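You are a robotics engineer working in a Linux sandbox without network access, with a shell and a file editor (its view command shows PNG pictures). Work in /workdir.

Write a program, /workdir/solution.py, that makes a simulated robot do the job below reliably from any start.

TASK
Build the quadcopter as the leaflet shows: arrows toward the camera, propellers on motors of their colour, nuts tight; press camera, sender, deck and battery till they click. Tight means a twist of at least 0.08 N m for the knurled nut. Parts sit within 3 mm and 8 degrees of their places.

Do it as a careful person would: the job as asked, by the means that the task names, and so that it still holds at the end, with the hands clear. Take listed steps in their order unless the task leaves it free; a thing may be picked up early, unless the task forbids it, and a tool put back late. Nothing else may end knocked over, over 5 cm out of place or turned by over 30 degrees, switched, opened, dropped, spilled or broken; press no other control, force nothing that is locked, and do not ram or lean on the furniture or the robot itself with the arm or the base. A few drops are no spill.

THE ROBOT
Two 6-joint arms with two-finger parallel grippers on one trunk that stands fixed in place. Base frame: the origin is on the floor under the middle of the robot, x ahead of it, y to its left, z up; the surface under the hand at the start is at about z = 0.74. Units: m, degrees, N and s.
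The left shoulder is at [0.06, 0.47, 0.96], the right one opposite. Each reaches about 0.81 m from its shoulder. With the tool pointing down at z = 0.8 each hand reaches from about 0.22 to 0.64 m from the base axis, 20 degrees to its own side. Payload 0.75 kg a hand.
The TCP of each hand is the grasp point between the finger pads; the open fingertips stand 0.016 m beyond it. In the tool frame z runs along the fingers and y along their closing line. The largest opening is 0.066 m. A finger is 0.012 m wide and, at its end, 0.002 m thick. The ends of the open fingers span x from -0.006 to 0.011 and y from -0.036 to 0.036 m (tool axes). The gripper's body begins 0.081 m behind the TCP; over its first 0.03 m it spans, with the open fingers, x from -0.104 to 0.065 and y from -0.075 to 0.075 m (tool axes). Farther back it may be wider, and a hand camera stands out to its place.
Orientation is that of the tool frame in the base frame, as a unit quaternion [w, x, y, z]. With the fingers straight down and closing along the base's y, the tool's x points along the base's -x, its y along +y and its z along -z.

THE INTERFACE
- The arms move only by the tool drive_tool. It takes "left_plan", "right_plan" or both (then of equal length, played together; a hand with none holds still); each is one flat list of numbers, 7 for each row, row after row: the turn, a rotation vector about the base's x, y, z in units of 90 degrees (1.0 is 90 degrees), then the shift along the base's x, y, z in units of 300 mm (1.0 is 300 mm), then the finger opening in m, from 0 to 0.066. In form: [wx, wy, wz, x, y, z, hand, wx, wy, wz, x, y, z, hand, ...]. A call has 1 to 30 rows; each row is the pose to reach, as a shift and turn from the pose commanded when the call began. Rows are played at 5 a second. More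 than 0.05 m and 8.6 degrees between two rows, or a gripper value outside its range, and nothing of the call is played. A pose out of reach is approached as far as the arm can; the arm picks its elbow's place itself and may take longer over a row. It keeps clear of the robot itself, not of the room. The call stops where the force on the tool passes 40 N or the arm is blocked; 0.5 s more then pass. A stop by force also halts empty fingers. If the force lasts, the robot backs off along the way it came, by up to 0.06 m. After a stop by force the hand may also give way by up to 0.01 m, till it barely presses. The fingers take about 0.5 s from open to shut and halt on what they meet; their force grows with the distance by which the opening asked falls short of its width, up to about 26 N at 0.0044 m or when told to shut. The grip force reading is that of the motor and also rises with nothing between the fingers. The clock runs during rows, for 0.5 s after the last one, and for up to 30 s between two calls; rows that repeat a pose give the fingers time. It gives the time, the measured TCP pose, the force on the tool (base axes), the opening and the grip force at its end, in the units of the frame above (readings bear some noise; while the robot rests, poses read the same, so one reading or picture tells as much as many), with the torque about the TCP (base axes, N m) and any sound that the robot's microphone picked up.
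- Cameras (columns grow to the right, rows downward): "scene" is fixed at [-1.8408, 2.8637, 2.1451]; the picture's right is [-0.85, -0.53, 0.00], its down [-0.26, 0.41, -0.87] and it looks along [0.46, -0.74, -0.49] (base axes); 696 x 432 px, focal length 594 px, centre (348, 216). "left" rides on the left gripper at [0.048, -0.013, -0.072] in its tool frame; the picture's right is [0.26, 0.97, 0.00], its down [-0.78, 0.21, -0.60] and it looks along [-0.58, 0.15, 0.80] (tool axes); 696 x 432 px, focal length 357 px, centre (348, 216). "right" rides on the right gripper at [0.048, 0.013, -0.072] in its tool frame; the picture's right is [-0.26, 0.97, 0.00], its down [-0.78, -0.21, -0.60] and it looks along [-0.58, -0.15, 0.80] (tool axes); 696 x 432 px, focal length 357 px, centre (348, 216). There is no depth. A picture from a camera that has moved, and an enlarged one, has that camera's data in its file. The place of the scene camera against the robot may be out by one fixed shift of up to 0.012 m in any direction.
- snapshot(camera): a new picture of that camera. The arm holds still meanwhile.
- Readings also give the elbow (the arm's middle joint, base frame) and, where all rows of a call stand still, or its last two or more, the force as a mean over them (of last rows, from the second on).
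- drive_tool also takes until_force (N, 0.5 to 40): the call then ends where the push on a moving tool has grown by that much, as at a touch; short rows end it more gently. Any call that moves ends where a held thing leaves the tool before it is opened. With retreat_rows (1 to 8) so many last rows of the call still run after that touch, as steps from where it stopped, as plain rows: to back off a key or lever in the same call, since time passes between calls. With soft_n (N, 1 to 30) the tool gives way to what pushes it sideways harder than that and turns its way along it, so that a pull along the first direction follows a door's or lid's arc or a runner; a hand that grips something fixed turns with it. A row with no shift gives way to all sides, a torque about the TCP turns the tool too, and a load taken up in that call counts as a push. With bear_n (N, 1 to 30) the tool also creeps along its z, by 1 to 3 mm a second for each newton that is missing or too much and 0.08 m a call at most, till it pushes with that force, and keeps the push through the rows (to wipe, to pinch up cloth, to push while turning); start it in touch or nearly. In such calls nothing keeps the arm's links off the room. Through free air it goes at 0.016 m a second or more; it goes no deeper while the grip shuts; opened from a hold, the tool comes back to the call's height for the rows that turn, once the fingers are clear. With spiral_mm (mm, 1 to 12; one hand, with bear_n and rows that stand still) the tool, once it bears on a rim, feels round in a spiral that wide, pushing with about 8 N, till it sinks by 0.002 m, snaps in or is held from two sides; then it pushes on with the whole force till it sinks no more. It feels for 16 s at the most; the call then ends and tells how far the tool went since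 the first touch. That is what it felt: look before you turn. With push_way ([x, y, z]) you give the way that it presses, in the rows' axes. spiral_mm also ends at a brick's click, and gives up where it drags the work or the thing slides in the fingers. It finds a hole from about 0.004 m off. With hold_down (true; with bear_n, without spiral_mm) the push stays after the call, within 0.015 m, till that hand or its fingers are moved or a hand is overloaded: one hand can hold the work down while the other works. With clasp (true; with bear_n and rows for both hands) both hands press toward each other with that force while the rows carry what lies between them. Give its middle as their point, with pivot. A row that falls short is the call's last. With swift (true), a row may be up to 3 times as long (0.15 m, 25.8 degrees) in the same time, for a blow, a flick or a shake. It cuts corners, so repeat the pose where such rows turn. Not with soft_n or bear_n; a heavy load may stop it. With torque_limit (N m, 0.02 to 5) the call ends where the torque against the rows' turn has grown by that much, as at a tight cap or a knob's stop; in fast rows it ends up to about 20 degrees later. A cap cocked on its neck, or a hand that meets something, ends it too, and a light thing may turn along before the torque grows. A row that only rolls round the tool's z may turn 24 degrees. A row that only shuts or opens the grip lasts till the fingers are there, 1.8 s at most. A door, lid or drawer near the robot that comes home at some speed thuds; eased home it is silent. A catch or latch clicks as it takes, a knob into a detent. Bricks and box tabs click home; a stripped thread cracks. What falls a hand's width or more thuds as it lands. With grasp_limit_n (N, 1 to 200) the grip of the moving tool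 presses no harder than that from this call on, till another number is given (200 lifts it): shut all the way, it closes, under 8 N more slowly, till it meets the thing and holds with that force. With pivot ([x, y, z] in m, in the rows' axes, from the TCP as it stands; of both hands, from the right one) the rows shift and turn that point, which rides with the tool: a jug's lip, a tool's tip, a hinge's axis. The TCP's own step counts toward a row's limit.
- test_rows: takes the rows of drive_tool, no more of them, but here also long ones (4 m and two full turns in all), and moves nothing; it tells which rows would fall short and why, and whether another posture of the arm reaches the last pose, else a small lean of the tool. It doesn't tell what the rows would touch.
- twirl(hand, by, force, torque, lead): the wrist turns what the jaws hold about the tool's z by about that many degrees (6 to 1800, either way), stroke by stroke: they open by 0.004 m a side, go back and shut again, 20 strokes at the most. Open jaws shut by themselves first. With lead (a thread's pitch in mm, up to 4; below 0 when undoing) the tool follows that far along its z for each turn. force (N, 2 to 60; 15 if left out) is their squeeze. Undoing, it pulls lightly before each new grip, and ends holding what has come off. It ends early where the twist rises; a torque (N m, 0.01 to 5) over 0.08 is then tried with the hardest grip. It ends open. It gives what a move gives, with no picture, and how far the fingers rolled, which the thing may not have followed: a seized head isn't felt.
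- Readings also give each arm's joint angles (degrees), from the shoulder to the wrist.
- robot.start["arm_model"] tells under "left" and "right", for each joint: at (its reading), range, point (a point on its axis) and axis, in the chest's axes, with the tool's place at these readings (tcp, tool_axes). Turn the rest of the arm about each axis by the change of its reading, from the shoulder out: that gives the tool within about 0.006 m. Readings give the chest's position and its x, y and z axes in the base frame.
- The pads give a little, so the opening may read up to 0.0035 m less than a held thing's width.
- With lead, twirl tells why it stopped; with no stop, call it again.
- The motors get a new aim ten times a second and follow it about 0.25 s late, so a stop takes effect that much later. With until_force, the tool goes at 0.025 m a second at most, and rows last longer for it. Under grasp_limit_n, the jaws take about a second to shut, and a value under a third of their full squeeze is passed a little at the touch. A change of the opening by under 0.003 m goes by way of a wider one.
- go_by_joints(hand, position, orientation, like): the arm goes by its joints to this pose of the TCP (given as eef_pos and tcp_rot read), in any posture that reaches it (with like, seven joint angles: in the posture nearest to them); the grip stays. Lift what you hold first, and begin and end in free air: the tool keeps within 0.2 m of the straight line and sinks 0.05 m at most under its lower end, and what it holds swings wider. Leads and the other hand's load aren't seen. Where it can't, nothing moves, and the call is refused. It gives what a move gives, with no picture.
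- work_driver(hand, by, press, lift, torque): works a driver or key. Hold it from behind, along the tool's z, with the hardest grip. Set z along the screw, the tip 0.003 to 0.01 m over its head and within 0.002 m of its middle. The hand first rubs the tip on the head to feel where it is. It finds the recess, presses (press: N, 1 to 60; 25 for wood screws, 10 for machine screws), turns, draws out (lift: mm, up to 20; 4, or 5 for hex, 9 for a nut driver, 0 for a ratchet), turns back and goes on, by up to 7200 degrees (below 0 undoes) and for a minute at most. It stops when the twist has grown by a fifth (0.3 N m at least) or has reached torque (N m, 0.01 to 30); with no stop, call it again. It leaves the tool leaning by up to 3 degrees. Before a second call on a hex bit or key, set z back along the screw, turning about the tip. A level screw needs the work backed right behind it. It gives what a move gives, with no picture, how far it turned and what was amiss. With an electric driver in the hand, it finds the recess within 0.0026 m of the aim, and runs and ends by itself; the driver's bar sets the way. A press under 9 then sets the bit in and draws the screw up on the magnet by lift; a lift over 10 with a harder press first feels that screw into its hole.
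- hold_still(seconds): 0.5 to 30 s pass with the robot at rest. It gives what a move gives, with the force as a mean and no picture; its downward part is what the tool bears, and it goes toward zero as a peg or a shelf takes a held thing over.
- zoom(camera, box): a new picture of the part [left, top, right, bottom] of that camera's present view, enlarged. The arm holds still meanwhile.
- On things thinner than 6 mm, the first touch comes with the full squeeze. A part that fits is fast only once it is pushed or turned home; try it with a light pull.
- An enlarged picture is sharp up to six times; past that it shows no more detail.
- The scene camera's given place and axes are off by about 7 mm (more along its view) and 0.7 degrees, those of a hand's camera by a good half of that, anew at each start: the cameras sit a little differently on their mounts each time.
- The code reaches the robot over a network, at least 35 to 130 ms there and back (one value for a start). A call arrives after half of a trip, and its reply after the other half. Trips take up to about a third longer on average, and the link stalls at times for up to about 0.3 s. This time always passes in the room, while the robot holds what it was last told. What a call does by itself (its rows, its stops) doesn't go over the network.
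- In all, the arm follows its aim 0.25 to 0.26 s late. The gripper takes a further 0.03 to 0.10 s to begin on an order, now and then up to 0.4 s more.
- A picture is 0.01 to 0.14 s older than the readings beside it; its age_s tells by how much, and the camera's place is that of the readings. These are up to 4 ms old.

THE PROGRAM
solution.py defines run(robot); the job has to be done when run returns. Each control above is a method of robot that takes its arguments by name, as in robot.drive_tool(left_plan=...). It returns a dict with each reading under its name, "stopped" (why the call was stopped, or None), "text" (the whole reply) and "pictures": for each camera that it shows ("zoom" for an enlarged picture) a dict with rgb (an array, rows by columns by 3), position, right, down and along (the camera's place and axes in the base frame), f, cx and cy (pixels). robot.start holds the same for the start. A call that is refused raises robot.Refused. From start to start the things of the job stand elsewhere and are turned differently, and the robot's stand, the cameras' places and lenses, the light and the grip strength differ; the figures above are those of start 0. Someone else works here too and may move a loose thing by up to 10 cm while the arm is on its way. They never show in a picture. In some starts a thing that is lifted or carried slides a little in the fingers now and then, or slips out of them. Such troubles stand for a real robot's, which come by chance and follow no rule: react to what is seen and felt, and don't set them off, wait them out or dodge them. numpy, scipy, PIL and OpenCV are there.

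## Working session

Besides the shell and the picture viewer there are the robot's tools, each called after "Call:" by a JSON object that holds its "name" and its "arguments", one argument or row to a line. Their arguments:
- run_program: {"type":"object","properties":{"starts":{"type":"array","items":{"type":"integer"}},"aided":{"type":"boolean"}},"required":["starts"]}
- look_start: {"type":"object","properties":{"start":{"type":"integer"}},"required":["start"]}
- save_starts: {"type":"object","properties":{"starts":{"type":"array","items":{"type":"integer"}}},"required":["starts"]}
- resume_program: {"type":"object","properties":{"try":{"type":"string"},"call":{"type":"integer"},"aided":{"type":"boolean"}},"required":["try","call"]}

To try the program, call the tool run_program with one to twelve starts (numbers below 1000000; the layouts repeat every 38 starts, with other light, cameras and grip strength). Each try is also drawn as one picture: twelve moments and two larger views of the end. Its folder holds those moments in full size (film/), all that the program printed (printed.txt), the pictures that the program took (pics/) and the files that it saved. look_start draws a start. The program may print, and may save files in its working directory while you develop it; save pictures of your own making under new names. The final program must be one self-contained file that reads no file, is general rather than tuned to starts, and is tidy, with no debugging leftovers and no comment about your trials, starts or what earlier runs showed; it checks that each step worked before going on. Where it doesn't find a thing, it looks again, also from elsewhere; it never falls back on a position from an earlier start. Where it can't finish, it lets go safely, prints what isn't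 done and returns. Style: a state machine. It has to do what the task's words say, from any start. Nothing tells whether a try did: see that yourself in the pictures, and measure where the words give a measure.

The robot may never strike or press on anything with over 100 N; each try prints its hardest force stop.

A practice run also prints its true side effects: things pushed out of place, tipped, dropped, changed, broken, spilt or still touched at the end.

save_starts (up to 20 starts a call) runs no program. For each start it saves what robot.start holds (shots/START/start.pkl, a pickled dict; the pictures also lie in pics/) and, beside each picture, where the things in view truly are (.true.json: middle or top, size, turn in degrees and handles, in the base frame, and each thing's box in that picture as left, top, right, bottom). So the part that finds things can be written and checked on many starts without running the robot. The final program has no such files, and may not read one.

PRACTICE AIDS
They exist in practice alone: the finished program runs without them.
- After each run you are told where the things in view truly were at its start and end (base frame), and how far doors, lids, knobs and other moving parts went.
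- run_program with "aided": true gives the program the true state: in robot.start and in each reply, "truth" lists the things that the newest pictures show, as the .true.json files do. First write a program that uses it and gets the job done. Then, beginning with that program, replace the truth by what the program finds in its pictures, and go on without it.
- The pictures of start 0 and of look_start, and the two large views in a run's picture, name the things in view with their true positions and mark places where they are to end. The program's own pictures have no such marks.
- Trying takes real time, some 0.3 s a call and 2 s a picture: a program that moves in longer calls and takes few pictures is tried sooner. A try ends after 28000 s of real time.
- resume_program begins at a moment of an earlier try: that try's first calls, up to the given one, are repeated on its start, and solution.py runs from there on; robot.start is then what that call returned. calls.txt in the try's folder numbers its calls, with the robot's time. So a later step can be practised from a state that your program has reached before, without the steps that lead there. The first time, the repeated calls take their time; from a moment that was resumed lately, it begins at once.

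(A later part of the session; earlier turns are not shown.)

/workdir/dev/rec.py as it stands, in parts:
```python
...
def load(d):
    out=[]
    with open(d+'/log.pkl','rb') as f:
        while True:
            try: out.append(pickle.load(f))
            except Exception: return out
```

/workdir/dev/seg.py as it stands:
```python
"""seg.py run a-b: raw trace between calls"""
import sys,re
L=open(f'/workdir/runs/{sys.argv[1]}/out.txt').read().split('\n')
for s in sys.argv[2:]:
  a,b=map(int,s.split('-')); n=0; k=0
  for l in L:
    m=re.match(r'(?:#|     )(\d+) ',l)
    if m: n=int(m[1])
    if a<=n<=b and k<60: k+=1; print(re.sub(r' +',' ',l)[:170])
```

Call:
{"name": "run_program", "arguments": {
  "starts": [41,42,43,57,60,65,67,69,70,71,74,90],
  "aided": true
}}

```text
start 41: the program ran to its end; ended at 1164 s after 1019 calls; force stops 0; side effects: none; picture: runs/025_start41/film.png
truly, at the start (base frame, m): quadcopter frame middle [0.532, -0.113, 0.763], turned -91.0 degrees; red power board middle [0.41, 0.115, 0.754], turned 0.0 degrees; orange stack spacer middle [0.48, 0.115, 0.753], turned -90.0 degrees; blue flight board middle [0.55, 0.115, 0.754], turned -90.0 degrees; purple standoff middle [0.617, 0.144, 0.758], turned -45.0 degrees; purple standoff middle [0.378, 0.252, 0.758], turned 36.0 degrees; purple standoff middle [0.417, 0.074, 0.758], turned 46.0 degrees; blue propeller middle [0.406, -0.43, 0.756], turned -84.0 degrees; green propeller middle [0.538, -0.43, 0.756], turned -95.0 degrees; blue propeller middle [0.604, -0.43, 0.756], turned -86.0 degrees; green propeller middle [0.472, -0.43, 0.756], turned -97.0 degrees; white flight camera middle [0.367, -0.024, 0.75], turned 152.0 degrees; silver video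 sender middle [0.521, 0.349, 0.762], turned -111.0 degrees; top deck middle [0.592, 0.211, 0.75], turned 77.0 degrees; yellow flight battery middle [0.452, 0.382, 0.755], turned -22.0 degrees; knurled nut middle [0.339, -0.369, 0.746], turned 143.0 degrees
truly, at the end (base frame, m): quadcopter frame middle [0.411, -0.052, 0.763], turned -2.0 degrees; red power board middle [0.411, -0.052, 0.754], turned -3.0 degrees; orange stack spacer middle [0.411, -0.052, 0.759], turned 87.0 degrees; blue flight board middle [0.411, -0.052, 0.765], turned -2.0 degrees; purple standoff middle [0.392, -0.098, 0.765], turned -86.0 degrees; purple standoff middle [0.396, -0.006, 0.765], turned -68.0 degrees; blue propeller middle [0.326, -0.13, 0.774], turned -2.0 degrees; green propeller middle [0.489, -0.137, 0.774], turned -164.0 degrees; blue propeller middle [0.586, -0.434, 0.756], turned -87.0 degrees; green propeller middle [0.333, 0.034, 0.774], turned -2.0 degrees; white flight camera middle [0.408, -0.121, 0.761], turned -3.0 degrees; silver video sender middle [0.414, 0.012, 0.773], turned -2.0 degrees; top deck middle [0.411, -0.052, 0.785], turned -3.0 degrees; yellow flight battery middle [0.452, 0.382, 0.755], turned -22.0 degrees; knurled nut middle [0.33, -0.369, 0.746], turned 151.0 degrees; knurled nut middle [0.382, -0.143, 0.746], turned -37.0 degrees
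left 7 2203s cpu 164

start 42: the program ran to its end; ended at 1438 s after 1192 calls; force stops 0; side effects: quad nut on the floor; picture: runs/025_start42/film.png
truly, at the start (base frame, m): quadcopter frame middle [0.552, -0.094, 0.763], turned -85.0 degrees; red power board middle [0.41, 0.115, 0.754], turned 0.0 degrees; orange stack spacer middle [0.48, 0.115, 0.753], turned -90.0 degrees; blue flight board middle [0.55, 0.115, 0.754], turned -90.0 degrees; purple standoff middle [0.38, 0.245, 0.758], turned -49.0 degrees; purple standoff middle [0.412, 0.263, 0.758], turned 144.0 degrees; purple standoff middle [0.354, -0.046, 0.754], turned 141.0 degrees; blue propeller middle [0.421, -0.447, 0.756], turned -86.0 degrees; green propeller middle [0.553, -0.452, 0.756], turned -97.0 degrees; blue propeller middle [0.619, -0.454, 0.756], turned -88.0 degrees; green propeller middle [0.487, -0.449, 0.756], turned -99.0 degrees; white flight camera middle [0.378, -0.165, 0.75], turned -8.0 degrees; silver video sender middle [0.602, 0.092, 0.766], turned -155.0 degrees; top deck middle [0.531, 0.228, 0.755], turned -22.0 degrees; yellow flight battery middle [0.514, 0.341, 0.755], turned 96.0 degrees; knurled nut middle [0.473, -0.252, 0.746], turned 101.0 degrees
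truly, at the end (base frame, m): quadcopter frame middle [0.407, -0.185, 0.763], turned 86.0 degrees; red power board middle [0.407, -0.185, 0.754], turned 87.0 degrees; orange stack spacer middle [0.407, -0.185, 0.759], turned -3.0 degrees; blue flight board middle [0.406, -0.185, 0.765], turned 86.0 degrees; purple standoff middle [0.454, -0.171, 0.765], turned -10.0 degrees; purple standoff middle [0.452, -0.205, 0.765], turned -86.0 degrees; purple standoff middle [0.362, -0.165, 0.765], turned -175.0 degrees; purple standoff middle [0.36, -0.199, 0.765], turned -125.0 degrees; blue propeller middle [0.484, -0.272, 0.774], turned -93.0 degrees; green propeller middle [0.32, -0.262, 0.774], turned -92.0 degrees; blue propeller middle [0.33, -0.098, 0.774], turned -93.0 degrees; green propeller middle [0.494, -0.108, 0.774], turned -94.0 degrees; white flight camera middle [0.476, -0.189, 0.761], turned 87.0 degrees; silver video sender middle [0.343, -0.181, 0.773], turned -93.0 degrees; top deck middle [0.407, -0.185, 0.785], turned 86.0 degrees; yellow flight battery middle [0.514, 0.341, 0.755], turned 96.0 degrees
left 2 2823s cpu 195

start 43: the program ran to its end; ended at 589 s after 508 calls; force stops 4, the hardest at 45 N; side effects: quad deck is still touched; picture: runs/025_start43/film.png
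truly, at the start (base frame, m): quadcopter frame middle [0.522, -0.008, 0.763], turned 180.0 degrees; red power board middle [0.36, 0.265, 0.754], turned 0.0 degrees; orange stack spacer middle [0.43, 0.265, 0.753], turned -90.0 degrees; blue flight board middle [0.5, 0.265, 0.754], turned -90.0 degrees; purple standoff middle [0.278, 0.405, 0.754], turned -17.0 degrees; purple standoff middle [0.521, 0.386, 0.758], turned 84.0 degrees; purple standoff middle [0.32, 0.454, 0.758], turned -87.0 degrees; purple standoff middle [0.596, 0.233, 0.758], turned -147.0 degrees; blue propeller middle [0.383, -0.283, 0.756], turned -83.0 degrees; green propeller middle [0.515, -0.282, 0.756], turned -94.0 degrees; blue propeller middle [0.581, -0.281, 0.756], turned -85.0 degrees; green propeller middle [0.449, -0.282, 0.756], turned -96.0 degrees; white flight camera middle [0.349, -0.088, 0.75], turned 60.0 degrees; silver video sender middle [0.392, -0.042, 0.762], turned -139.0 degrees; top deck middle [0.395, 0.494, 0.746], turned -84.0 degrees; yellow flight battery middle [0.333, 0.162, 0.755], turned 100.0 degrees
truly, at the end (base frame, m): quadcopter frame middle [0.625, 0.244, 0.823], turned 175.0 degrees; purple standoff middle [0.645, 0.288, 0.821], turned -88.0 degrees; blue propeller middle [0.383, -0.283, 0.756], turned -83.0 degrees; green propeller middle [0.515, -0.282, 0.756], turned -94.0 degrees; blue propeller middle [0.581, -0.281, 0.756], turned -85.0 degrees; green propeller middle [0.449, -0.282, 0.756], turned -96.0 degrees; silver video sender middle [0.62, 0.181, 0.835], turned -5.0 degrees; top deck middle [0.625, 0.245, 0.844], turned 175.0 degrees; yellow flight battery middle [0.341, 0.245, 0.755], turned 81.0 degrees; knurled nut middle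 [0.53, 0.158, 0.746], turned 95.0 degrees; grey electronics tray middle [0.577, 0.345, 0.747], turned -116.0 degrees; quadcopter leaflet middle [0.774, 0.03, 0.873], turned -96.0 degrees; teal junior t-shirt middle [0.667, 0.6, 0.778], its own corners (two of the hem, then the upper outer ends) [[0.659, 0.577, 0.773], [0.692, 0.598, 0.746], [0.607, 0.624, 0.745], [0.762, 0.66, 0.745]], the middle of its top edge [0.682, 0.669, 0.746], 17% lying open; white laundry tub middle [0.661, 0.611, 0.775], turned 0.0 degrees; grey propeller tray middle [0.481, -0.257, 0.749], turned -89.0 degrees; yellow duster middle [0.641, -0.544, 0.757], its own corners [[0.704, -0.486, 0.744], [0.755, -0.56, 0.753], [0.523, -0.554, 0.741], [0.655, -0.481, 0.754]], 32% lying open
left 10 1514s cpu 134

start 57: the program ran to its end; ended at 1339 s after 1047 calls; force stops 0; side effects: none; picture: runs/025_start57/film.png
truly, at the start (base frame, m): quadcopter frame middle [0.487, -0.06, 0.763], turned -67.0 degrees; red power board middle [0.36, 0.165, 0.754], turned 0.0 degrees; orange stack spacer middle [0.43, 0.165, 0.753], turned -90.0 degrees; blue flight board middle [0.5, 0.165, 0.754], turned -90.0 degrees; purple standoff middle [0.3, 0.16, 0.754], turned 22.0 degrees; purple standoff middle [0.582, 0.214, 0.758], turned -58.0 degrees; purple standoff middle [0.279, 0.259, 0.754], turned 74.0 degrees; purple standoff middle [0.457, 0.09, 0.754], turned -179.0 degrees; blue propeller middle [0.353, -0.398, 0.756], turned -83.0 degrees; green propeller middle [0.485, -0.395, 0.756], turned -94.0 degrees; blue propeller middle [0.551, -0.393, 0.756], turned -85.0 degrees; green propeller middle [0.419, -0.396, 0.756], turned -96.0 degrees; white flight camera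 middle [0.289, 0.358, 0.75], turned -159.0 degrees; silver video sender middle [0.279, 0.196, 0.762], turned 69.0 degrees; top deck middle [0.366, 0.295, 0.756], turned -93.0 degrees; yellow flight battery middle [0.52, 0.235, 0.759], turned -90.0 degrees
truly, at the end (base frame, m): quadcopter frame middle [0.352, -0.042, 0.763], turned -94.0 degrees; red power board middle [0.352, -0.042, 0.754], turned -94.0 degrees; orange stack spacer middle [0.352, -0.042, 0.759], turned -94.0 degrees; blue flight board middle [0.352, -0.042, 0.765], turned -94.0 degrees; purple standoff middle [0.399, -0.028, 0.765], turned -102.0 degrees; purple standoff middle [0.307, -0.022, 0.765], turned 4.0 degrees; purple standoff middle [0.397, -0.062, 0.765], turned -145.0 degrees; blue propeller middle [0.276, 0.045, 0.774], turned -93.0 degrees; green propeller middle [0.439, 0.034, 0.774], turned 87.0 degrees; blue propeller middle [0.429, -0.129, 0.774], turned -92.0 degrees; green propeller middle [0.265, -0.118, 0.774], turned -92.0 degrees; white flight camera middle [0.283, -0.037, 0.761], turned -94.0 degrees; silver video sender middle [0.416, -0.046, 0.773], turned -93.0 degrees; top deck middle [0.352, -0.042, 0.785], turned -94.0 degrees; yellow flight battery middle [0.352, -0.042, 0.797], turned -94.0 degrees; knurled nut middle [0.265, -0.118, 0.784], turned -10.0 degrees
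left 0 2788s cpu 180

start 60: the program ran to its end; ended at 752 s after 597 calls; force stops 0; side effects: quad deck is still touched; picture: runs/025_start60/film.png
truly, at the start (base frame, m): quadcopter frame middle [0.465, -0.09, 0.763], turned -82.0 degrees; red power board middle [0.36, 0.165, 0.754], turned 0.0 degrees; orange stack spacer middle [0.43, 0.165, 0.753], turned -90.0 degrees; blue flight board middle [0.5, 0.165, 0.754], turned -90.0 degrees; purple standoff middle [0.389, 0.259, 0.758], turned -95.0 degrees; purple standoff middle [0.538, 0.194, 0.758], turned -106.0 degrees; purple standoff middle [0.277, 0.17, 0.754], turned -175.0 degrees; purple standoff middle [0.359, 0.078, 0.754], turned -2.0 degrees; green propeller middle [0.488, -0.38, 0.756], turned -95.0 degrees; blue propeller middle [0.554, -0.38, 0.756], turned -86.0 degrees; green propeller middle [0.422, -0.38, 0.756], turned -97.0 degrees; white flight camera middle [0.303, -0.082, 0.75], turned -94.0 degrees; silver video sender middle [0.603, 0.025, 0.762], turned -95.0 degrees; top deck middle [0.511, 0.336, 0.755], turned -85.0 degrees; yellow flight battery middle [0.518, 0.081, 0.755], turned 91.0 degrees; knurled nut middle [0.616, -0.153, 0.746], turned 91.0 degrees
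truly, at the end (base frame, m): quadcopter frame middle [0.566, 0.151, 0.771], turned -152.0 degrees; purple standoff middle [0.529, 0.184, 0.771], turned -39.0 degrees; blue propeller middle [0.356, -0.38, 0.756], turned -84.0 degrees; green propeller middle [0.488, -0.38, 0.756], turned -95.0 degrees; blue propeller middle [0.554, -0.38, 0.756], turned -86.0 degrees; green propeller middle [0.422, -0.38, 0.756], turned -97.0 degrees; white flight camera middle [0.533, 0.212, 0.766], turned -152.0 degrees; silver video sender middle [0.596, 0.095, 0.783], turned 26.0 degrees; top deck middle [0.565, 0.152, 0.792], turned -152.0 degrees; yellow flight battery middle [0.494, 0.261, 0.759], turned 92.0 degrees; knurled nut middle [0.616, -0.391, 0.746], turned 147.0 degrees; knurled nut middle [0.296, -0.431, 0.746], turned 154.0 degrees; knurled nut middle [0.326, -0.143, 0.746], turned -43.0 degrees; grey electronics tray middle [0.513, 0.249, 0.747], turned -92.0 degrees; quadcopter leaflet middle [0.777, -0.018, 0.873], turned -92.0 degrees; grey propeller tray middle [0.455, -0.355, 0.749], turned -90.0 degrees
left 10 1933s cpu 120

start 65: the program ran to its end; ended at 1251 s after 1065 calls; force stops 0; side effects: none; picture: runs/025_start65/film.png
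truly, at the start (base frame, m): quadcopter frame middle [0.467, -0.176, 0.763], turned -167.0 degrees; red power board middle [0.36, 0.065, 0.754], turned 0.0 degrees; orange stack spacer middle [0.43, 0.065, 0.753], turned -90.0 degrees; blue flight board middle [0.5, 0.065, 0.754], turned -90.0 degrees; purple standoff middle [0.524, -0.034, 0.754], turned -146.0 degrees; purple standoff middle [0.362, -0.023, 0.754], turned 165.0 degrees; purple standoff middle [0.355, 0.254, 0.758], turned -146.0 degrees; blue propeller middle [0.348, -0.49, 0.756], turned -83.0 degrees; green propeller middle [0.48, -0.487, 0.756], turned -94.0 degrees; blue propeller middle [0.546, -0.486, 0.756], turned -85.0 degrees; green propeller middle [0.414, -0.488, 0.756], turned -96.0 degrees; white flight camera middle [0.273, 0.166, 0.75], turned 137.0 degrees; silver video sender middle [0.479, -0.036, 0.747], turned -2.0 degrees; top deck middle [0.377, 0.132, 0.75], turned 103.0 degrees; yellow flight battery middle [0.52, 0.135, 0.759], turned -90.0 degrees; knurled nut middle [0.629, -0.31, 0.746], turned -137.0 degrees
truly, at the end (base frame, m): quadcopter frame middle [0.397, -0.196, 0.763], turned -61.0 degrees; red power board middle [0.397, -0.195, 0.754], turned -61.0 degrees; orange stack spacer middle [0.397, -0.196, 0.759], turned -151.0 degrees; blue flight board middle [0.397, -0.196, 0.765], turned -60.0 degrees; purple standoff middle [0.446, -0.188, 0.765], turned 55.0 degrees; purple standoff middle [0.349, -0.203, 0.765], turned -34.0 degrees; purple standoff middle [0.366, -0.233, 0.765], turned -100.0 degrees; purple standoff middle [0.429, -0.158, 0.765], turned 6.0 degrees; blue propeller middle [0.286, -0.165, 0.774], turned -60.0 degrees; green propeller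 middle [0.429, -0.084, 0.774], turned -61.0 degrees; blue propeller middle [0.509, -0.227, 0.774], turned -60.0 degrees; green propeller middle [0.366, -0.308, 0.774], turned 120.0 degrees; white flight camera middle [0.337, -0.23, 0.761], turned -61.0 degrees; silver video sender middle [0.453, -0.164, 0.773], turned -61.0 degrees; top deck middle [0.397, -0.196, 0.785], turned -61.0 degrees; yellow flight battery middle [0.397, -0.196, 0.797], turned 119.0 degrees
left 0 2781s cpu 204

start 67: the program ran to its end; ended at 409 s after 385 calls; force stops 0; side effects: quad frame is still touched; picture: runs/025_start67/film.png
truly, at the start (base frame, m): quadcopter frame middle [0.464, 0.019, 0.763], turned 99.0 degrees; red power board middle [0.367, 0.219, 0.754], turned -2.0 degrees; orange stack spacer middle [0.437, 0.216, 0.753], turned -92.0 degrees; blue flight board middle [0.507, 0.213, 0.754], turned -92.0 degrees; purple standoff middle [0.267, 0.217, 0.754], turned 52.0 degrees; purple standoff middle [0.389, 0.449, 0.754], turned -59.0 degrees; blue propeller middle [0.362, -0.286, 0.756], turned -85.0 degrees; green propeller middle [0.494, -0.288, 0.756], turned -96.0 degrees; blue propeller middle [0.56, -0.288, 0.756], turned -87.0 degrees; green propeller middle [0.428, -0.287, 0.756], turned -98.0 degrees; white flight camera middle [0.303, -0.001, 0.75], turned -145.0 degrees; silver video sender middle [0.381, 0.402, 0.766], turned 54.0 degrees; top deck middle [0.523, 0.358, 0.757], turned -92.0 degrees; yellow flight battery middle [0.618, -0.012, 0.755], turned 0.0 degrees; knurled nut middle [0.607, -0.081, 0.746], turned -121.0 degrees; knurled nut middle [0.525, -0.163, 0.75], turned -87.0 degrees
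truly, at the end (base frame, m): quadcopter frame middle [0.269, -0.078, 0.809], turned 157.0 degrees; purple standoff middle [0.278, -0.067, 0.755], turned -28.0 degrees; blue propeller middle [0.362, -0.286, 0.756], turned -85.0 degrees; green propeller middle [0.494, -0.288, 0.756], turned -96.0 degrees; blue propeller middle [0.56, -0.288, 0.756], turned -87.0 degrees; green propeller middle [0.428, -0.287, 0.756], turned -98.0 degrees; top deck middle [0.523, 0.358, 0.757], turned -92.0 degrees; yellow flight battery middle [0.618, -0.012, 0.755], turned 0.0 degrees; knurled nut middle [0.607, -0.081, 0.746], turned -121.0 degrees; knurled nut middle [0.525, -0.163, 0.75], turned -87.0 degrees; knurled nut middle [0.292, -0.223, 0.746], turned 50.0 degrees; knurled nut middle [0.646, -0.356, 0.746], turned 99.0 degrees; grey propeller tray middle [0.461, -0.262, 0.749], turned -91.0 degrees; grey electronics tray middle [0.465, 0.285, 0.747], turned -92.0 degrees; yellow duster middle [0.641, -0.594, 0.757], its own corners [[0.704, -0.536, 0.744], [0.755, -0.61, 0.753], [0.523, -0.604, 0.741], [0.655, -0.531, 0.754]], 32% lying open
left 16 1259s cpu 71

start 69: the program ran to its end; ended at 1247 s after 1023 calls; force stops 0; side effects: none; picture: runs/025_start69/film.png
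truly, at the start (base frame, m): quadcopter frame middle [0.4, -0.055, 0.763], turned 40.0 degrees; red power board middle [0.36, 0.165, 0.754], turned 0.0 degrees; orange stack spacer middle [0.43, 0.165, 0.753], turned -90.0 degrees; blue flight board middle [0.5, 0.165, 0.754], turned -90.0 degrees; purple standoff middle [0.484, 0.248, 0.758], turned 163.0 degrees; purple standoff middle [0.613, 0.114, 0.754], turned -89.0 degrees; purple standoff middle [0.533, 0.222, 0.758], turned 4.0 degrees; purple standoff middle [0.572, 0.091, 0.754], turned 174.0 degrees; blue propeller middle [0.357, -0.377, 0.756], turned -82.0 degrees; blue propeller middle [0.555, -0.37, 0.756], turned -84.0 degrees; green propeller middle [0.423, -0.374, 0.756], turned -95.0 degrees; silver video sender middle [0.402, 0.408, 0.747], turned 10.0 degrees; top deck middle [0.528, 0.33, 0.756], turned 92.0 degrees; yellow flight battery middle [0.475, 0.433, 0.755], turned -147.0 degrees; knurled nut middle [0.591, -0.036, 0.746], turned -46.0 degrees; knurled nut middle [0.625, -0.079, 0.746], turned -170.0 degrees
truly, at the end (base frame, m): quadcopter frame middle [0.364, 0.003, 0.763], turned -94.0 degrees; red power board middle [0.365, 0.003, 0.754], turned -94.0 degrees; orange stack spacer middle [0.365, 0.003, 0.759], turned 176.0 degrees; blue flight board middle [0.365, 0.003, 0.765], turned -94.0 degrees; purple standoff middle [0.32, 0.023, 0.765], turned 129.0 degrees; purple standoff middle [0.409, -0.017, 0.765], turned -67.0 degrees; purple standoff middle [0.412, 0.018, 0.765], turned 152.0 degrees; blue propeller middle [0.442, -0.084, 0.774], turned -93.0 degrees; green propeller middle [0.452, 0.08, 0.774], turned -94.0 degrees; blue propeller middle [0.288, 0.09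, 0.774], turned 86.0 degrees; green propeller middle [0.278, -0.074, 0.774], turned -93.0 degrees; white flight camera middle [0.296, 0.007, 0.761], turned -94.0 degrees; silver video sender middle [0.428, -0.001, 0.773], turned -91.0 degrees; top deck middle [0.364, 0.003, 0.785], turned 86.0 degrees; yellow flight battery middle [0.364, 0.003, 0.797], turned -94.0 degrees; knurled nut middle [0.451, 0.08, 0.784], turned -146.0 degrees
left 0 2845s cpu 192

start 70: the program ran to its end; ended at 1209 s after 1004 calls; force stops 0; side effects: none; picture: runs/025_start70/film.png
truly, at the start (base frame, m): quadcopter frame middle [0.558, 0.036, 0.763], turned -87.0 degrees; red power board middle [0.397, 0.289, 0.754], turned -8.0 degrees; orange stack spacer middle [0.467, 0.28, 0.753], turned -98.0 degrees; blue flight board middle [0.536, 0.271, 0.754], turned -98.0 degrees; purple standoff middle [0.448, 0.425, 0.758], turned 133.0 degrees; purple standoff middle [0.418, 0.527, 0.754], turned -14.0 degrees; purple standoff middle [0.61, 0.223, 0.758], turned 110.0 degrees; blue propeller middle [0.406, -0.28, 0.756], turned -84.0 degrees; green propeller middle [0.538, -0.28, 0.756], turned -95.0 degrees; blue propeller middle [0.604, -0.28, 0.756], turned -86.0 degrees; green propeller middle [0.472, -0.28, 0.756], turned -97.0 degrees; white flight camera middle [0.627, 0.272, 0.754], turned 176.0 degrees; silver video sender middle [0.355, 0.096, 0.762], turned -123.0 degrees; top deck middle [0.565, 0.413, 0.757], turned -98.0 degrees; yellow flight battery middle [0.565, 0.338, 0.759], turned -98.0 degrees; knurled nut middle [0.334, -0.079, 0.746], turned -19.0 degrees
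truly, at the end (base frame, m): quadcopter frame middle [0.424, 0.09, 0.763], turned -90.0 degrees; red power board middle [0.424, 0.09, 0.754], turned -90.0 degrees; orange stack spacer middle [0.425, 0.09, 0.759], turned -90.0 degrees; blue flight board middle [0.424, 0.09, 0.765], turned -90.0 degrees; purple standoff middle [0.471, 0.073, 0.765], turned 115.0 degrees; purple standoff middle [0.379, 0.107, 0.765], turned 18.0 degrees; purple standoff middle [0.47, 0.107, 0.765], turned -114.0 degrees; blue propeller middle [0.506, 0.008, 0.774], turned -91.0 degrees; green propeller middle [0.506, 0.172, 0.774], turned 90.0 degrees; blue propeller middle [0.343, 0.173, 0.774], turned -90.0 degrees; green propeller middle [0.342, 0.008, 0.774], turned 89.0 degrees; white flight camera middle [0.355, 0.091, 0.761], turned -91.0 degrees; silver video sender middle [0.488, 0.09, 0.773], turned -90.0 degrees; top deck middle [0.424, 0.09, 0.785], turned -90.0 degrees; yellow flight battery middle [0.424, 0.09, 0.797], turned -90.0 degrees; knurled nut middle [0.342, 0.009, 0.784], turned -8.0 degrees
left 0 2535s cpu 134

start 71: the program ran to its end; ended at 1275 s after 984 calls; force stops 0; side effects: none; picture: runs/025_start71/film.png
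truly, at the start (base frame, m): quadcopter frame middle [0.497, -0.039, 0.763], turned -100.0 degrees; red power board middle [0.36, 0.165, 0.754], turned 0.0 degrees; orange stack spacer middle [0.43, 0.165, 0.753], turned -90.0 degrees; blue flight board middle [0.5, 0.165, 0.754], turned -90.0 degrees; purple standoff middle [0.545, 0.244, 0.758], turned -112.0 degrees; purple standoff middle [0.294, 0.122, 0.754], turned 75.0 degrees; purple standoff middle [0.291, 0.177, 0.754], turned 108.0 degrees; blue propeller middle [0.373, -0.413, 0.756], turned -74.0 degrees; green propeller middle [0.503, -0.39, 0.756], turned -85.0 degrees; blue propeller middle [0.568, -0.379, 0.756], turned -76.0 degrees; green propeller middle [0.438, -0.401, 0.756], turned -87.0 degrees; white flight camera middle [0.318, 0.005, 0.75], turned 138.0 degrees; top deck middle [0.51, 0.31, 0.757], turned -90.0 degrees; yellow flight battery middle [0.466, 0.246, 0.759], turned -71.0 degrees; knurled nut middle [0.33, -0.182, 0.746], turned 31.0 degrees; knurled nut middle [0.331, -0.077, 0.746], turned -63.0 degrees
truly, at the end (base frame, m): quadcopter frame middle [0.377, -0.006, 0.763], turned -180.0 degrees; red power board middle [0.377, -0.006, 0.754], turned -180.0 degrees; orange stack spacer middle [0.377, -0.006, 0.759], turned 90.0 degrees; blue flight board middle [0.377, -0.006, 0.765], turned -180.0 degrees; purple standoff middle [0.394, -0.052, 0.765], turned 128.0 degrees; purple standoff middle [0.36, 0.04, 0.765], turned -116.0 degrees; purple standoff middle [0.36, -0.052, 0.765], turned -135.0 degrees; blue propeller middle [0.295, -0.088, 0.774], turned 1.0 degrees; green propeller middle [0.459, -0.087, 0.774], turned 0.0 degrees; blue propeller middle [0.459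, 0.076, 0.774], turned 0.0 degrees; green propeller middle [0.295, 0.076, 0.774], turned 180.0 degrees; white flight camera middle [0.377, 0.063, 0.761], turned -180.0 degrees; silver video sender middle [0.377, -0.07, 0.773], turned -179.0 degrees; top deck middle [0.377, -0.006, 0.785], turned 0.0 degrees; yellow flight battery middle [0.377, -0.006, 0.797], turned -180.0 degrees; knurled nut middle [0.459, 0.076, 0.784], turned -45.0 degrees
left 0 2779s cpu 201

start 74: the program ran to its end; ended at 1219 s after 1003 calls; force stops 0; side effects: none; picture: runs/025_start74/film.png
truly, at the start (base frame, m): quadcopter frame middle [0.474, -0.043, 0.763], turned -91.0 degrees; red power board middle [0.365, 0.163, 0.754], turned 0.0 degrees; orange stack spacer middle [0.435, 0.162, 0.753], turned -90.0 degrees; blue flight board middle [0.505, 0.162, 0.754], turned -90.0 degrees; purple standoff middle [0.293, 0.143, 0.754], turned 90.0 degrees; purple standoff middle [0.303, 0.037, 0.754], turned -132.0 degrees; purple standoff middle [0.561, 0.113, 0.758], turned -143.0 degrees; blue propeller middle [0.352, -0.37, 0.756], turned -84.0 degrees; green propeller middle [0.484, -0.369, 0.756], turned -95.0 degrees; blue propeller middle [0.55, -0.369, 0.756], turned -86.0 degrees; green propeller middle [0.418, -0.37, 0.756], turned -97.0 degrees; white flight camera middle [0.358, 0.433, 0.75], turned -173.0 degrees; silver video sender middle [0.345, 0.334, 0.766], turned -65.0 degrees; top deck middle [0.479, 0.291, 0.756], turned -145.0 degrees; yellow flight battery middle [0.557, 0.176, 0.759], turned -3.0 degrees; knurled nut middle [0.323, -0.185, 0.746], turned -90.0 degrees
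truly, at the end (base frame, m): quadcopter frame middle [0.37, -0.009, 0.763], turned -92.0 degrees; red power board middle [0.369, -0.009, 0.754], turned -92.0 degrees; orange stack spacer middle [0.369, -0.01, 0.759], turned 177.0 degrees; blue flight board middle [0.369, -0.01, 0.765], turned -92.0 degrees; purple standoff middle [0.416, 0.006, 0.765], turned 106.0 degrees; purple standoff middle [0.324, 0.009, 0.765], turned -143.0 degrees; purple standoff middle [0.415, -0.028, 0.765], turned -150.0 degrees; blue propeller middle [0.448, -0.095, 0.774], turned -93.0 degrees; green propeller middle [0.455, 0.069, 0.774], turned -93.0 degrees; blue propeller middle [0.291, 0.076, 0.774], turned 86.0 degrees; green propeller middle [0.284, -0.088, 0.774], turned -92.0 degrees; white flight camera middle [0.301, -0.006, 0.761], turned -93.0 degrees; silver video sender middle [0.433, -0.012, 0.773], turned -92.0 degrees; top deck middle [0.37, -0.009, 0.785], turned -92.0 degrees; yellow flight battery middle [0.37, -0.009, 0.797], turned 88.0 degrees; knurled nut middle [0.448, -0.095, 0.784], turned -93.0 degrees
left 0 2707s cpu 199

start 90: the program ran to its end; ended at 1259 s after 987 calls; force stops 0; side effects: none; picture: runs/025_start90/film.png
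truly, at the start (base frame, m): quadcopter frame middle [0.471, -0.022, 0.763], turned -139.0 degrees; red power board middle [0.41, 0.215, 0.754], turned 0.0 degrees; orange stack spacer middle [0.48, 0.215, 0.753], turned -90.0 degrees; blue flight board middle [0.55, 0.215, 0.754], turned -90.0 degrees; purple standoff middle [0.313, 0.126, 0.754], turned 75.0 degrees; purple standoff middle [0.335, 0.238, 0.745], turned -49.0 degrees; purple standoff middle [0.476, 0.434, 0.754], turned -164.0 degrees; purple standoff middle [0.327, 0.395, 0.754], turned 130.0 degrees; blue propeller middle [0.398, -0.343, 0.756], turned -82.0 degrees; green propeller middle [0.53, -0.339, 0.756], turned -93.0 degrees; blue propeller middle [0.596, -0.337, 0.756], turned -84.0 degrees; green propeller middle [0.464, -0.341, 0.756], turned -95.0 degrees; white flight camera middle [0.339, 0.315, 0.75], turned -17.0 degrees; silver video sender middle [0.5, 0.281, 0.766], turned 0.0 degrees; top deck middle [0.56, 0.36, 0.757], turned -90.0 degrees; yellow flight battery middle [0.597, 0.285, 0.759], turned 130.0 degrees
truly, at the end (base frame, m): quadcopter frame middle [0.434, -0.02, 0.763], turned 78.0 degrees; red power board middle [0.433, -0.019, 0.754], turned 79.0 degrees; orange stack spacer middle [0.434, -0.02, 0.759], turned -11.0 degrees; blue flight board middle [0.434, -0.02, 0.765], turned 79.0 degrees; purple standoff middle [0.392, 0.006, 0.765], turned -154.0 degrees; purple standoff middle [0.482, -0.012, 0.765], turned -96.0 degrees; blue propeller middle [0.369, 0.077, 0.774], turned -101.0 degrees; green propeller middle [0.337, -0.084, 0.774], turned -101.0 degrees; blue propeller middle [0.497, -0.116, 0.774], turned -101.0 degrees; green propeller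 middle [0.53, 0.044, 0.774], turned -103.0 degrees; white flight camera middle [0.501, -0.033, 0.761], turned 79.0 degrees; silver video sender middle [0.371, -0.007, 0.773], turned -101.0 degrees; top deck middle [0.434, -0.02, 0.785], turned 78.0 degrees; yellow flight battery middle [0.434, -0.02, 0.797], turned 78.0 degrees; knurled nut middle [0.337, -0.084, 0.784], turned 116.0 degrees; knurled nut middle [0.37, 0.077, 0.784], turned -10.0 degrees
left 0 2844s cpu 165
```

```bash
cd /workdir/dev
python sm.py 025 | cut -c1-230 | head -90
```

```text
== 025_start41 1019 calls 2197s moves 34
 #188 camera r seat t10/10 g13/13 n12 [ 2.1 -2.9 -0.4 -0.3 -0.6 -5.7]  INSERT: camera does not go in#203
 #225 camera r seat t9/8 g0/13 n22 [ 6.7 0.7 -0.2 0.4 -1.9 -5.6]  INSERT: camera does not go in#228
 #417 standoff r seat t20/20 g13/13    GRASP: fingers shut to 0.0 mm on standoff#420
 #429 standoff r seat t15/15 g13/13    APPROACH: standoff is not #429 | search#432 | survey#441
 #600 blue propeller r seat t1/0 g13/13    GRASP: fingers shut to 0.0 mm on blue propeller#603
 #611 blue propeller r seat t1/0 g13/13    GRASP: fingers shut to 0.0 mm on blue propeller#613
 #662 green propeller r seat t1/0 g13/13 n17 [-0.9 -0.4 -0. -0.8 1.7 0.2]  INSPECT: green propeller is not #709 | search#712 | survey#720
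 #766 green propeller r seat t1/0 g13/13 n9 [ 1.4 -0.6 -0.1 -0.5 -0.1 -6.9]  INSPECT: green propeller does not sit in its place#796
 #799 green propeller r seat t2/0 g13/13    GRASP: fingers shut to 0.0 mm on green propeller#801
 #833 green propeller r seat t1/1 g13/13 n17 [ 0.1 -4.5 -0.1 0.4 0.5 1.3]  survey#881 | survey#927 | survey#973 | survey#1019
 #1019 finish    Not done: green propeller, blue propeller, nut, nut, nut, nut, battery#1019
== 025_start42 1192 calls 2820s moves 30
 #0 begin    CALIBRATE: something is in way of hand#50 | survey#55
 #583 blue propeller r seat t0/0 g13/13 n15 [ 0.8 -0.4 0.2 0.2 0.3 0.1]  
 #629 green propeller r seat t0/0 g13/13 n20 [ 1. -1.6 0. 0.4 -0.1 -0.1]  
 #683 nut r seat t0/0 g13/13 n7 [ 0.1 1.1 -0.1 0.1 0.5 -1.8]  INSPECT: nut is not #711 | search#714 | survey#722
 #1016 nut r drag t50/50 g8/13    APPROACH: nut is not #1016 | search#1019 | survey#1027
 #1073 nut r drag t45/45 g3/13    APPROACH: nut is not #1073 | search#1076 | survey#1084 | There is no way to fit nut as things lie.#1130 | search#1130 | survey#1138 | There is no way to fit nut as things lie.#1184 | search#1184 |
 #1192 finish    Not done: nut, battery#1192
== 025_start43 509 calls 1514s moves 33
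 #344 standoff l seat t15/15 g13/13 n3 [-10.6 -3.3 0.3 2.2 -6.8 -35.5]  INSERT: standoff does not go in#357
 #361 standoff l seat t15/26 g0/13 n6 [ 1.7 0.4 0.9 2.5 5.3 -16. ]  INSERT: something is in way of hand#364
 #418 deck l seat t1/0 g5/13 n7 [-0.4 0.5 -0.1 0.2 0.6 -0.5]  PRESS: deck does not click#447
 #453 deck l seat t2/1 g0/13    ALIGN: stopped in row 2 (left hand): force on tool passed its limit at 4#454
 #457 deck l spot t6/2 g0/13    CARRY: stopped in row 10 (left hand): force on tool passed its limit at #457
 #459 deck l spot t2/2 g0/13    CARRY: stopped in row 2 (left hand): force on tool passed its limit at 4#459
 #463 deck l spot t2/2 g0/13    CARRY: something is in way of hand#463
 #466 deck l spot t5/2 g0/13    SET_DOWN: something is in way of hand#467
 #470 deck l spot t17/7 g0/13    SET_DOWN: something is in way of hand#471
 #482 deck l spot t27/19 g0/13    CARRY: something is in way of hand#482
 #498 finish    FINISH: something is in way of hand#498 | RECOVER: something is in way of hand#500
 #502 finish    FINISH: something is in way of hand#502
 #505 finish    FINISH: something is in way of hand#505
 #507 finish    FINISH: something is in way of hand#507 | Not done: deck, blue propeller, green propeller, blue propeller, green propeller#509
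== 025_start57 1047 calls 2782s moves 35
 #75 frame r spot t5/5 g13/13    CARRY: frame slipped out of fingers#87 | search#90
 #372 standoff l seat t15/15 g13/8 n12 [ 0.7 0.6 1.5 -6.9 0.7 -0.8]  INSERT: standoff does not go in#385
 #407 standoff l seat t25/24 g0/13 n7 [ -0.6 0.1 1. -5.2 -2.6 -13.2]  INSERT: something is in way of hand#410
 #558 green propeller r seat t0/0 g13/13 n17 [-0.1 -0.9 -0. 0.2 -0.5 -0.2]  
 #607 blue propeller r seat t1/0 g13/13 n16 [ 0.8 0.9 -0.2 0.1 -0.5 0.8]  
 #1047 finish    The quadcopter is built.#1047
== 025_start60 597 calls 1922s moves 22
 #0 begin    survey#75
 #500 deck l seat t11/0 g8/13 n4 [-0.2 -0. -0. 0.3 -0.1 -0.7]  PRESS: deck does not click#526
 #532 deck l seat t2/0 g0/13    ALIGN: frame is not #533 | search#537 | SEARCH: something is in way of hand#537 | search#541 | SEARCH: something is in way of hand#541 | search#545 | SEARCH: something is in way of hand#545 | search
 #589 finish    FINISH: something is in way of hand#589
 #591 finish    FINISH: something is in way of hand#591
 #597 finish    FINISH: something is in way of hand#597 | Not done: deck, blue propeller, green propeller, blue propeller, green propeller#597
== 025_start65 1065 calls 2772s moves 34
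 #463 blue propeller r seat t0/0 g13/13 n15 [ 0.4 -0.6 0.3 0. 0.2 -0.2]  
 #610 green propeller r seat t0/0 g13/13 n14 [ 0.7 0.1 -0. 0.2 0.1 0.2]  
 #977 battery l spot t1/0 g13/13    CARRY: battery slipped out of fingers#989 | search#991
 #1065 finish    The quadcopter is built.#1065
== 025_start67 381 calls 1219s moves 9
 #195 camera r seat t0/0 g13/13 n8 [-0.5 0.4 -0.2 -0.2 -0.1 -0.3]  PRESS: camera does not click#222
 #228 camera r seat t1/1 g0/13    ALIGN: frame is not #229 | search#233 | survey#241 | survey#287 | survey#333 | survey#379
 #379 finish    FINISH: something is in way of hand#379
 #381 finish    Not done: camera, sender, standoff, standoff, standoff, standoff, deck, blue pro#381
== 025_start69 1023 calls 2840s moves 34
 #75 frame r spot t0/0 g13/13    GRASP: frame slipped out of fingers#78 | search#87
 #532 green propeller r seat t0/0 g13/13 n15 [ 1.1 -0.9 0.2 0.2 -0.3 0.4]  
 #597 green propeller l seat t20/20 g13/13 n16 [ 0.4 -0.1 0. 0.3 -0.5 1.3]  
 #1023 finish    The quadcopter is built.#1023
== 025_start70 1004 calls 2529s moves 33
 #1004 finish    The quadcopter is built.#1004
== 025_start71 984 calls 2774s moves 30
 #427 blue propeller r seat t0/0 g13/13 n15 [ 0.9 -0.9 -0.5 0.1 -0.7 1.4]  
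 #513 green propeller r seat t0/0 g13/13 n19 [ 0.4 -0.8 -0.2 0.2 -0.1 0.5]  
 #589 nut r seat t0/0 g13/13    GRASP: nut is not #591 | search#599
 #984 finish    The quadcopter is built.#984
== 025_start74 1003 calls 2702s moves 35
 #1003 finish    The quadcopter is built.#1003
== 025_start90 987 calls 2839s moves 31
 #96 power board l seat t0/0 g13/13    CARRY: power board slipped out of fingers#105 | search#107
 #514 blue propeller r seat t0/0 g13/13 n15 [-0.2 -1.6 0.1 0.3 0.2 -0.2]  
 #987 finish    The quadcopter is built.#987
```

```bash
cd /workdir/dev; cat rec.py; cat > t_heard.py <<'EOF'
from rp import *
import collections
for d in sorted(glob.glob('/workdir/runs/'+sys.argv[1]+'_start*')):
    L=load(d); o=[]
    for e in L:
        x=e['r']; h=x.get('heard')
        if h or 'heard' in x.get('text',''): o.append(f"{e['n']}{e['tag'][:3]}:{h}"+('' if e['name']=='drive_tool' else '/'+e['name']))
    print(d[-3:],' '.join(o))
EOF
python t_heard.py 025 | cut -c1-300; python t_heard.py 023 | cut -c1-300
```

```text
import pickle, time, cv2, numpy as np, os
class Rec:
    """wraps robot; logs calls to log.pkl (appended) and pictures to img/"""
    def __init__(s,robot):
        s._r=robot; s.start=robot.start; s.Refused=robot.Refused; s._n=0; s._f=open('log.pkl','wb'); s._t=time.time(); s.tag=''
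        os.makedirs('img',exist_ok=True); s._log('start',{},robot.start)
    def _log(s,name,kw,r):
        d={k:v for k,v in r.items() if k!='pictures'}
        d['pictures']={}
        for k,p in r.get('pictures',{}).items():
            fn=f'img/{s._n:04d}_{k}.jpg'; cv2.imwrite(fn,p['rgb'][...,::-1],[cv2.IMWRITE_JPEG_QUALITY,97,cv2.IMWRITE_JPEG_SAMPLING_FACTOR,cv2.IMWRITE_JPEG_SAMPLING_FACTOR_444])
            d['pictures'][k]={a:b for a,b in p.items() if a!='rgb'}; d['pictures'][k]['file']=os.path.abspath(fn)
        pickle.dump(dict(n=s._n,name=name,kw=kw,r=d,wall=time.time()-s._t,tag=s.tag),s._f); s._f.flush(); s._n+=1
    def __getattr__(s,name):
        f=getattr(s._r,name)
        def g(**kw):
            r=f(**kw); s._log(name,kw,r); return r
        return g
def load(d):
    out=[]
    with open(d+'/log.pkl','rb') as f:
        while True:
            try: out.append(pickle.load(f))
            except Exception: return out
t41 328pre:snap 352ins:snap 593ins:snap
t42 254pre:snap 282ins:snap 463pre:snap 709rel:thud 710rel:thud
t43 206ins:snap 235pre:snap
t57 230pre:snap 276ins:snap 492ins:snap 1031pre:snap
t60 277ins:snap 372pre:snap
t65 230pre:snap 282pre:snap 456ins:snap 1048pre:snap
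t67 379car:pop
t69 229ins:snap 282ins:snap 453pre:snap 1007pre:snap
t70 215pre:snap 246pre:snap 398pre:snap 988pre:snap
t71 234ins:snap 261ins:snap 421pre:snap 969pre:snap
t74 223pre:snap 252ins:snap 415pre:snap 987pre:snap
t90 239pre:snap 274pre:snap 451pre:snap 971ins:snap
t10 237pre:snap 263pre:snap 450pre:snap 943pre:snap
t14 227pre:snap 249ins:snap 431ins:snap 643rel:thud, thud
t16 257pre:snap 309ins:snap 463ins:snap 989pre:snap
rt2 242ins:snap 269pre:snap 416pre:snap 556car:thud 1181pre:snap
t29 204ins:snap 235pre:snap 408pre:snap
rt3 217ins:snap 242ins:snap 394ins:snap 1077pre:snap
t31 209pre:snap 259pre:snap 418ins:snap 1123rec:thud, thud
rt4 205pre:snap 235pre:snap 434pre:snap 956pre:snap
rt6 216ins:snap 246ins:snap 403pre:snap 972ins:snap
rt7 231ins:snap 264ins:snap 403pre:snap 901pre:snap
```

```bash
cd /workdir/dev; python seg.py 025_start67 203-232 | cut -c1-130 | grep -v ' q0' | head -40; python - <<'EOF'
from rp import *
L=load('/workdir/runs/025_start67')
for e in L:
    if 210<=e['n']<=224 and e['name']=='drive_tool': x=e['r']; print(e['n'],e['tag'],x['right_eef_pos'],x['right_contact_force'],x['right_width'],x['stopped'])
print([e for e in L if e['n']==218][0]['r'].get('text','')[:1500])
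EOF
```

```text
#205 carry 507s
#207 align 516s
 MISFIT camera [ 0.7 -0.7 0.4 1.5 1.4 -21. ] F [-1.4 -0.5 1.7] 
#209 insert 520s
 MISFIT camera [ 0.1 -0. -0.1 0.6 1.2 -9.7] F [1.2 1.9 2.5] 
 MISFIT camera [-0.1 0.1 -0.1 0.3 0.9 -8. ] F [-0.7 -0.1 2.7] 
 MISFIT camera [-0.1 0.2 -0.1 0.2 0.6 -6.8] F [0. 0. 2.] 
 MISFIT camera [-0.3 0.1 -0.2 0. 0.3 -4.9] F [0.4 0.7 1. ] 
 MISFIT camera [-0.4 0.3 -0. 0.2 0.5 -3.2] F [0.3 0.5 1.1] 
 MISFIT camera [-0.2 0.2 0.2 0.4 0.7 -1.4] F [-0.6 -0.4 1.2] 
 MISFIT camera [-0.5 0.4 -0.2 -0.2 -0.1 -0.3] F [1.2 1. 3.5] 
 sounds F [1.2 1. 3.5] tq [-0.11, 0.08, -0.04]
#222 press 535s
PRESS: the camera does not click
#227 recover 544s
#228 choose 546s
MOVE camera right cost 0.3 tilt 1 1 gaps 0.0 13.0 from [367.6 -90.9 764. ] to [369.3 -88.5 750.2] seat
#228 carry 546s
#229 align 549s
ALIGN: the frame is not where it was
#232 recover 557s
210 insert [0.3659, -0.0873, 0.7884] [-0.7, -0.1, 2.7] 0.0179 None
212 insert [0.366, -0.087, 0.7871] [0.0, 0.0, 2.0] 0.0179 None
214 insert [0.3662, -0.0867, 0.7853] [0.4, 0.7, 1.0] 0.0179 None
216 insert [0.3659, -0.0871, 0.7834] [0.3, 0.5, 1.1] 0.0179 None
218 insert [0.366, -0.0873, 0.7817] [-0.6, -0.4, 1.2] 0.0179 None
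220 insert [0.3666, -0.0863, 0.7804] [1.2, 1.0, 3.5] 0.0179 None
222 press [0.3663, -0.0869, 0.7795] [-0.5, 0.2, 8.3] 0.0179 None
223 press [0.3664, -0.0868, 0.7795] [0.5, -0.8, 14.1] 0.0179 None
224 press [0.3664, -0.0868, 0.7794] [-0.3, -1.0, 17.3] 0.0179 None
time: 237.0
left_eef_pos: [0.2872, 0.4742, 1.0185]
left_tcp_rot: [-0.023, 0.027, 0.999, 0.006]
left_contact_force: [0.6, -0.2, -0.2]
left_wrist_torque: [-0.03, 0.02, 0.0]
left_width: 0.0658
left_grasp_force: 0.0
left_joint angles: [-0.4, -22.6, 0.0, 120.6, -0.7, 84.7, -3.5]
left_elbow: [0.0, 0.47, 1.2602]
right_eef_pos: [0.366, -0.0873, 0.7817]
right_tcp_rot: [-0.031, 0.722, 0.691, 0.012]
right_contact_force: [-0.6, -0.4, 1.2]
right_wrist_torque: [-0.09, 0.05, 0.05]
right_width: 0.0179
right_grasp_force: 27.0
right_joint angles: [50.0, 39.7, 0.0, 85.2, 4.3, 53.3, 139.8]
right_elbow: [0.213, -0.2883, 1.153]
right joints allow a turn about the tool's z of: [30.0, -310.0]
chest position: [-0.0001, -0.0002, 0.96]
chest axes: [[1.0, 0.0, 0.0], [0.0, 1.0, 0.0], [0.0, 0.0, 1.0]]
```

```bash
cd /workdir/dev; grep -h offsets ../runs/025_start*/out.txt | cut -c1-200; python seg.py 025_start41 600-618 | cut -c1-150 | head -30;  python seg.py 025_start41 417-421 | cut -c1-150 | head -12; python rp.py 025_start41 3 620 600 601 603 417 419 420
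```

```text
   offsets [-0.7 -0.1  0.3  2.5 -1.   0.1] [-0.7 -0.   0.3  2.7 -1.7 -4.7] [0.9 0.8 0.7 0.3 0.7 0.7 0.7 0.4 0.7 0.9 0.1 0.4 0.6 0.2 0.4 0.1 1.  1.  0.9] missing []
   offsets [ 0.  -0.6  0.8 -0.6  0.2  1.2] [-1.6 -0.5  0.5  4.1  1.9 -4.9] [0.7 0.  0.3 0.8 0.8 0.8 0.6 0.8 0.5 0.9 0.7 0.3 0.7 0.3 0.8 0.6 0.5 0.4 0.7 0.6 0.8 0.8 0.8 0.7 0.9 0.5 0.7] missing []
   offsets [-1.6  0.7 -1.1  3.4 -0.3 -1.7] [-0.2  0.2 -0.4 -0.2  1.1  0.5] [0.8 0.8 0.8 0.9 0.6 0.8 0.5 0.8 0.8 0.9 0.9 0.5 0.7 0.7 0.8 0.7 0.8 0.8 0.6 0.7 0.8 0.8 0.6 0.5] missing []
   offsets [ 1.  -0.5  0.8 -2.1 -0.2 -3.9] [ 0.4 -0.   0.1 -0.7 -0.6  0. ] [0.9 0.6 0.7 0.6 0.8 0.7 0.8 0.8 0.6 0.9 0.9 0.9 0.8 0.8 0.8 0.9 0.9 0.8 0.9 0.8 1. ] missing []
   offsets [ 0.5 -0.2  0.1 -0.7 -0.6  2.4] [-0.4  0.2 -0.7  1.7 -1.2 -1.6] [0.9 0.7 0.7 0.6 0.6 0.9 0.8 0.9 0.9 0.9 0.8 1.  0.8 0.9 0.9 0.9 0.9 0.8 0.8 0.8 0.8] missing ['standoff']
   offsets [ 0.8 -0.7  0.7 -3.2 -1.2  1. ] [-1.4 -0.2  0.4  2.1  0.6 -0.8] [0.5 0.8 0.8 0.8 0.9 1.  0.9 1.  0.7 0.8 0.7 1.  0.9 0.8 1. ] missing []
   offsets [-0.5  0.1 -0.1 -0.8 -2.6 -3.3] [ 0.5  0.1  0.3 -3.5  0.1  0.3] [0.8 0.8 0.9 0.9 1.  0.7 0.8 0.9 0.9 0.9 0.7 0.9 0.9 0.9 0.8 0.8 0.9 0.9 1.  1.  1.  0.9] missing []
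   offsets [ 0.1 -0.2  0.   1.  -0.2 -0.6] [ 0.1  0.2 -0.3  0.8 -1.6  1.6] [0.8 0.9 0.6 0.6 0.9 0.9 0.9 0.8 0.9 0.9 0.8 0.9 0.9 0.8 0.9 0.8 0.8 0.9 1.  0.8] missing []
   offsets [ 0.2  0.1 -0.1 -0.5  0.4 -0.9] [ 0.6  0.   0.1 -1.6 -0.4  0.4] [0.8 1.  0.8 0.8 0.9 0.5 0.9 0.8 0.9 0.9 0.7 0.9 1.  0.9 0.9 0.8 0.8 0.9 0.9 0.9 0.9] missing []
   offsets [ 0.4 -0.2  0.  -3.4 -1.5 -2.5] [-0.3  0.2  0.1 -1.7  1.6  1. ] [0.8 0.6 0.7 0.5 0.7 0.7 0.7 0.7 0.6 0.7 0.6 0.8 0.6 0.9 0.8 0.9 0.8 0.7 0.8] missing []
   offsets [-0.1  0.6 -0.6  3.6  3.1 -0.8] [ 0.2  0.1 -0.   1.9 -1.6  2.4] [0.8 0.7 0.9 0.8 0.6 0.8 0.8 0.6 0.8 0.9 0.8 0.9 0.8 0.8 0.8 0.8 0.6 0.8 0.6 0.9 0.9 0.9 0.  0.8] missing []
   offsets [ 0.5 -0.2  0.3 -1.2  0.8  0.6] [ 0.1 -0.  -0.1 -0.2  0.6 -1.4] [0.9 0.9 0.8 0.8 0.8 0.3 0.9 0.9 0.9 0.9 0.9 0.8 1.  0.9 0.9 0.9 0.9 0.9 0.8 0.9 0.9 1.  0.9 0.8] missing []
#600 choose 1337s
MOVE blue propeller right cost 0.3 tilt 1 0 gaps 13.0 13.0 from [ 411.2 -425.4 753.4] to [ 330.1 -128.1 769.5] seat
#601 approach 1342s
 602 blue propeller q0.84 s256 [ 0.7 -0.1 0.2 -3.3 -4.4 2.2]
#603 grasp 1346s
 604 blue propeller q0.78 s485 [ 0.1 0.1 0. -0.1 0.1 -0.1]
 606 blue propeller q0.75 s248 [-0.2 0.2 -0.1 0. -0.1 0.4]
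GRASP: the fingers shut to 0.0 mm on the blue propeller
#608 recover 1353s
#609 choose 1355s
MOVE blue propeller right cost 0.3 tilt 1 0 gaps 13.0 13.0 from [ 607.4 -425.2 757.4] to [ 330.1 -128.1 769.5] seat
#609 approach 1355s
 610 blue propeller q0.81 s224 [ 0.1 -1. -0.7 -12.4 -6.2 -4.1]
#611 choose 1360s
MOVE blue propeller right cost 0.3 tilt 1 0 gaps 13.0 13.0 from [ 595. -431.4 753.3] to [ 330.1 -128.1 769.5] seat
#611 approach 1361s
 612 blue propeller q0.82 s256 [-0.5 0.3 0. 0.3 0. 0.7]
#613 grasp 1364s
 614 blue propeller q0.77 s484 [-1. 0.4 -0.1 -0.2 -0.8 2.4]
 616 blue propeller q0.75 s246 [ 0.3 0.2 -0. -0.1 0.2 -1.2]
GRASP: the fingers shut to 0.0 mm on the blue propeller
#618 recover 1370s
#417 choose 1000s
MOVE standoff right cost 4.2 tilt 20 20 gaps 13.0 13.0 from [419.7 76.7 744. ] to [430.6 -95.2 750.6] seat
#418 approach 1005s
 419 standoff q0.88 s118 [ 0.2 -0.3 -5.4 -1.8 -3.8 -0.1]
 419 frame q0.75 s334 [-0.6 0.3 0.1 -2.2 -4.1 -0.2]
#420 grasp 1010s
 421 standoff q0.79 s191 [ 0. -0.1 2.1 0.2 0.2 -0.9]
```

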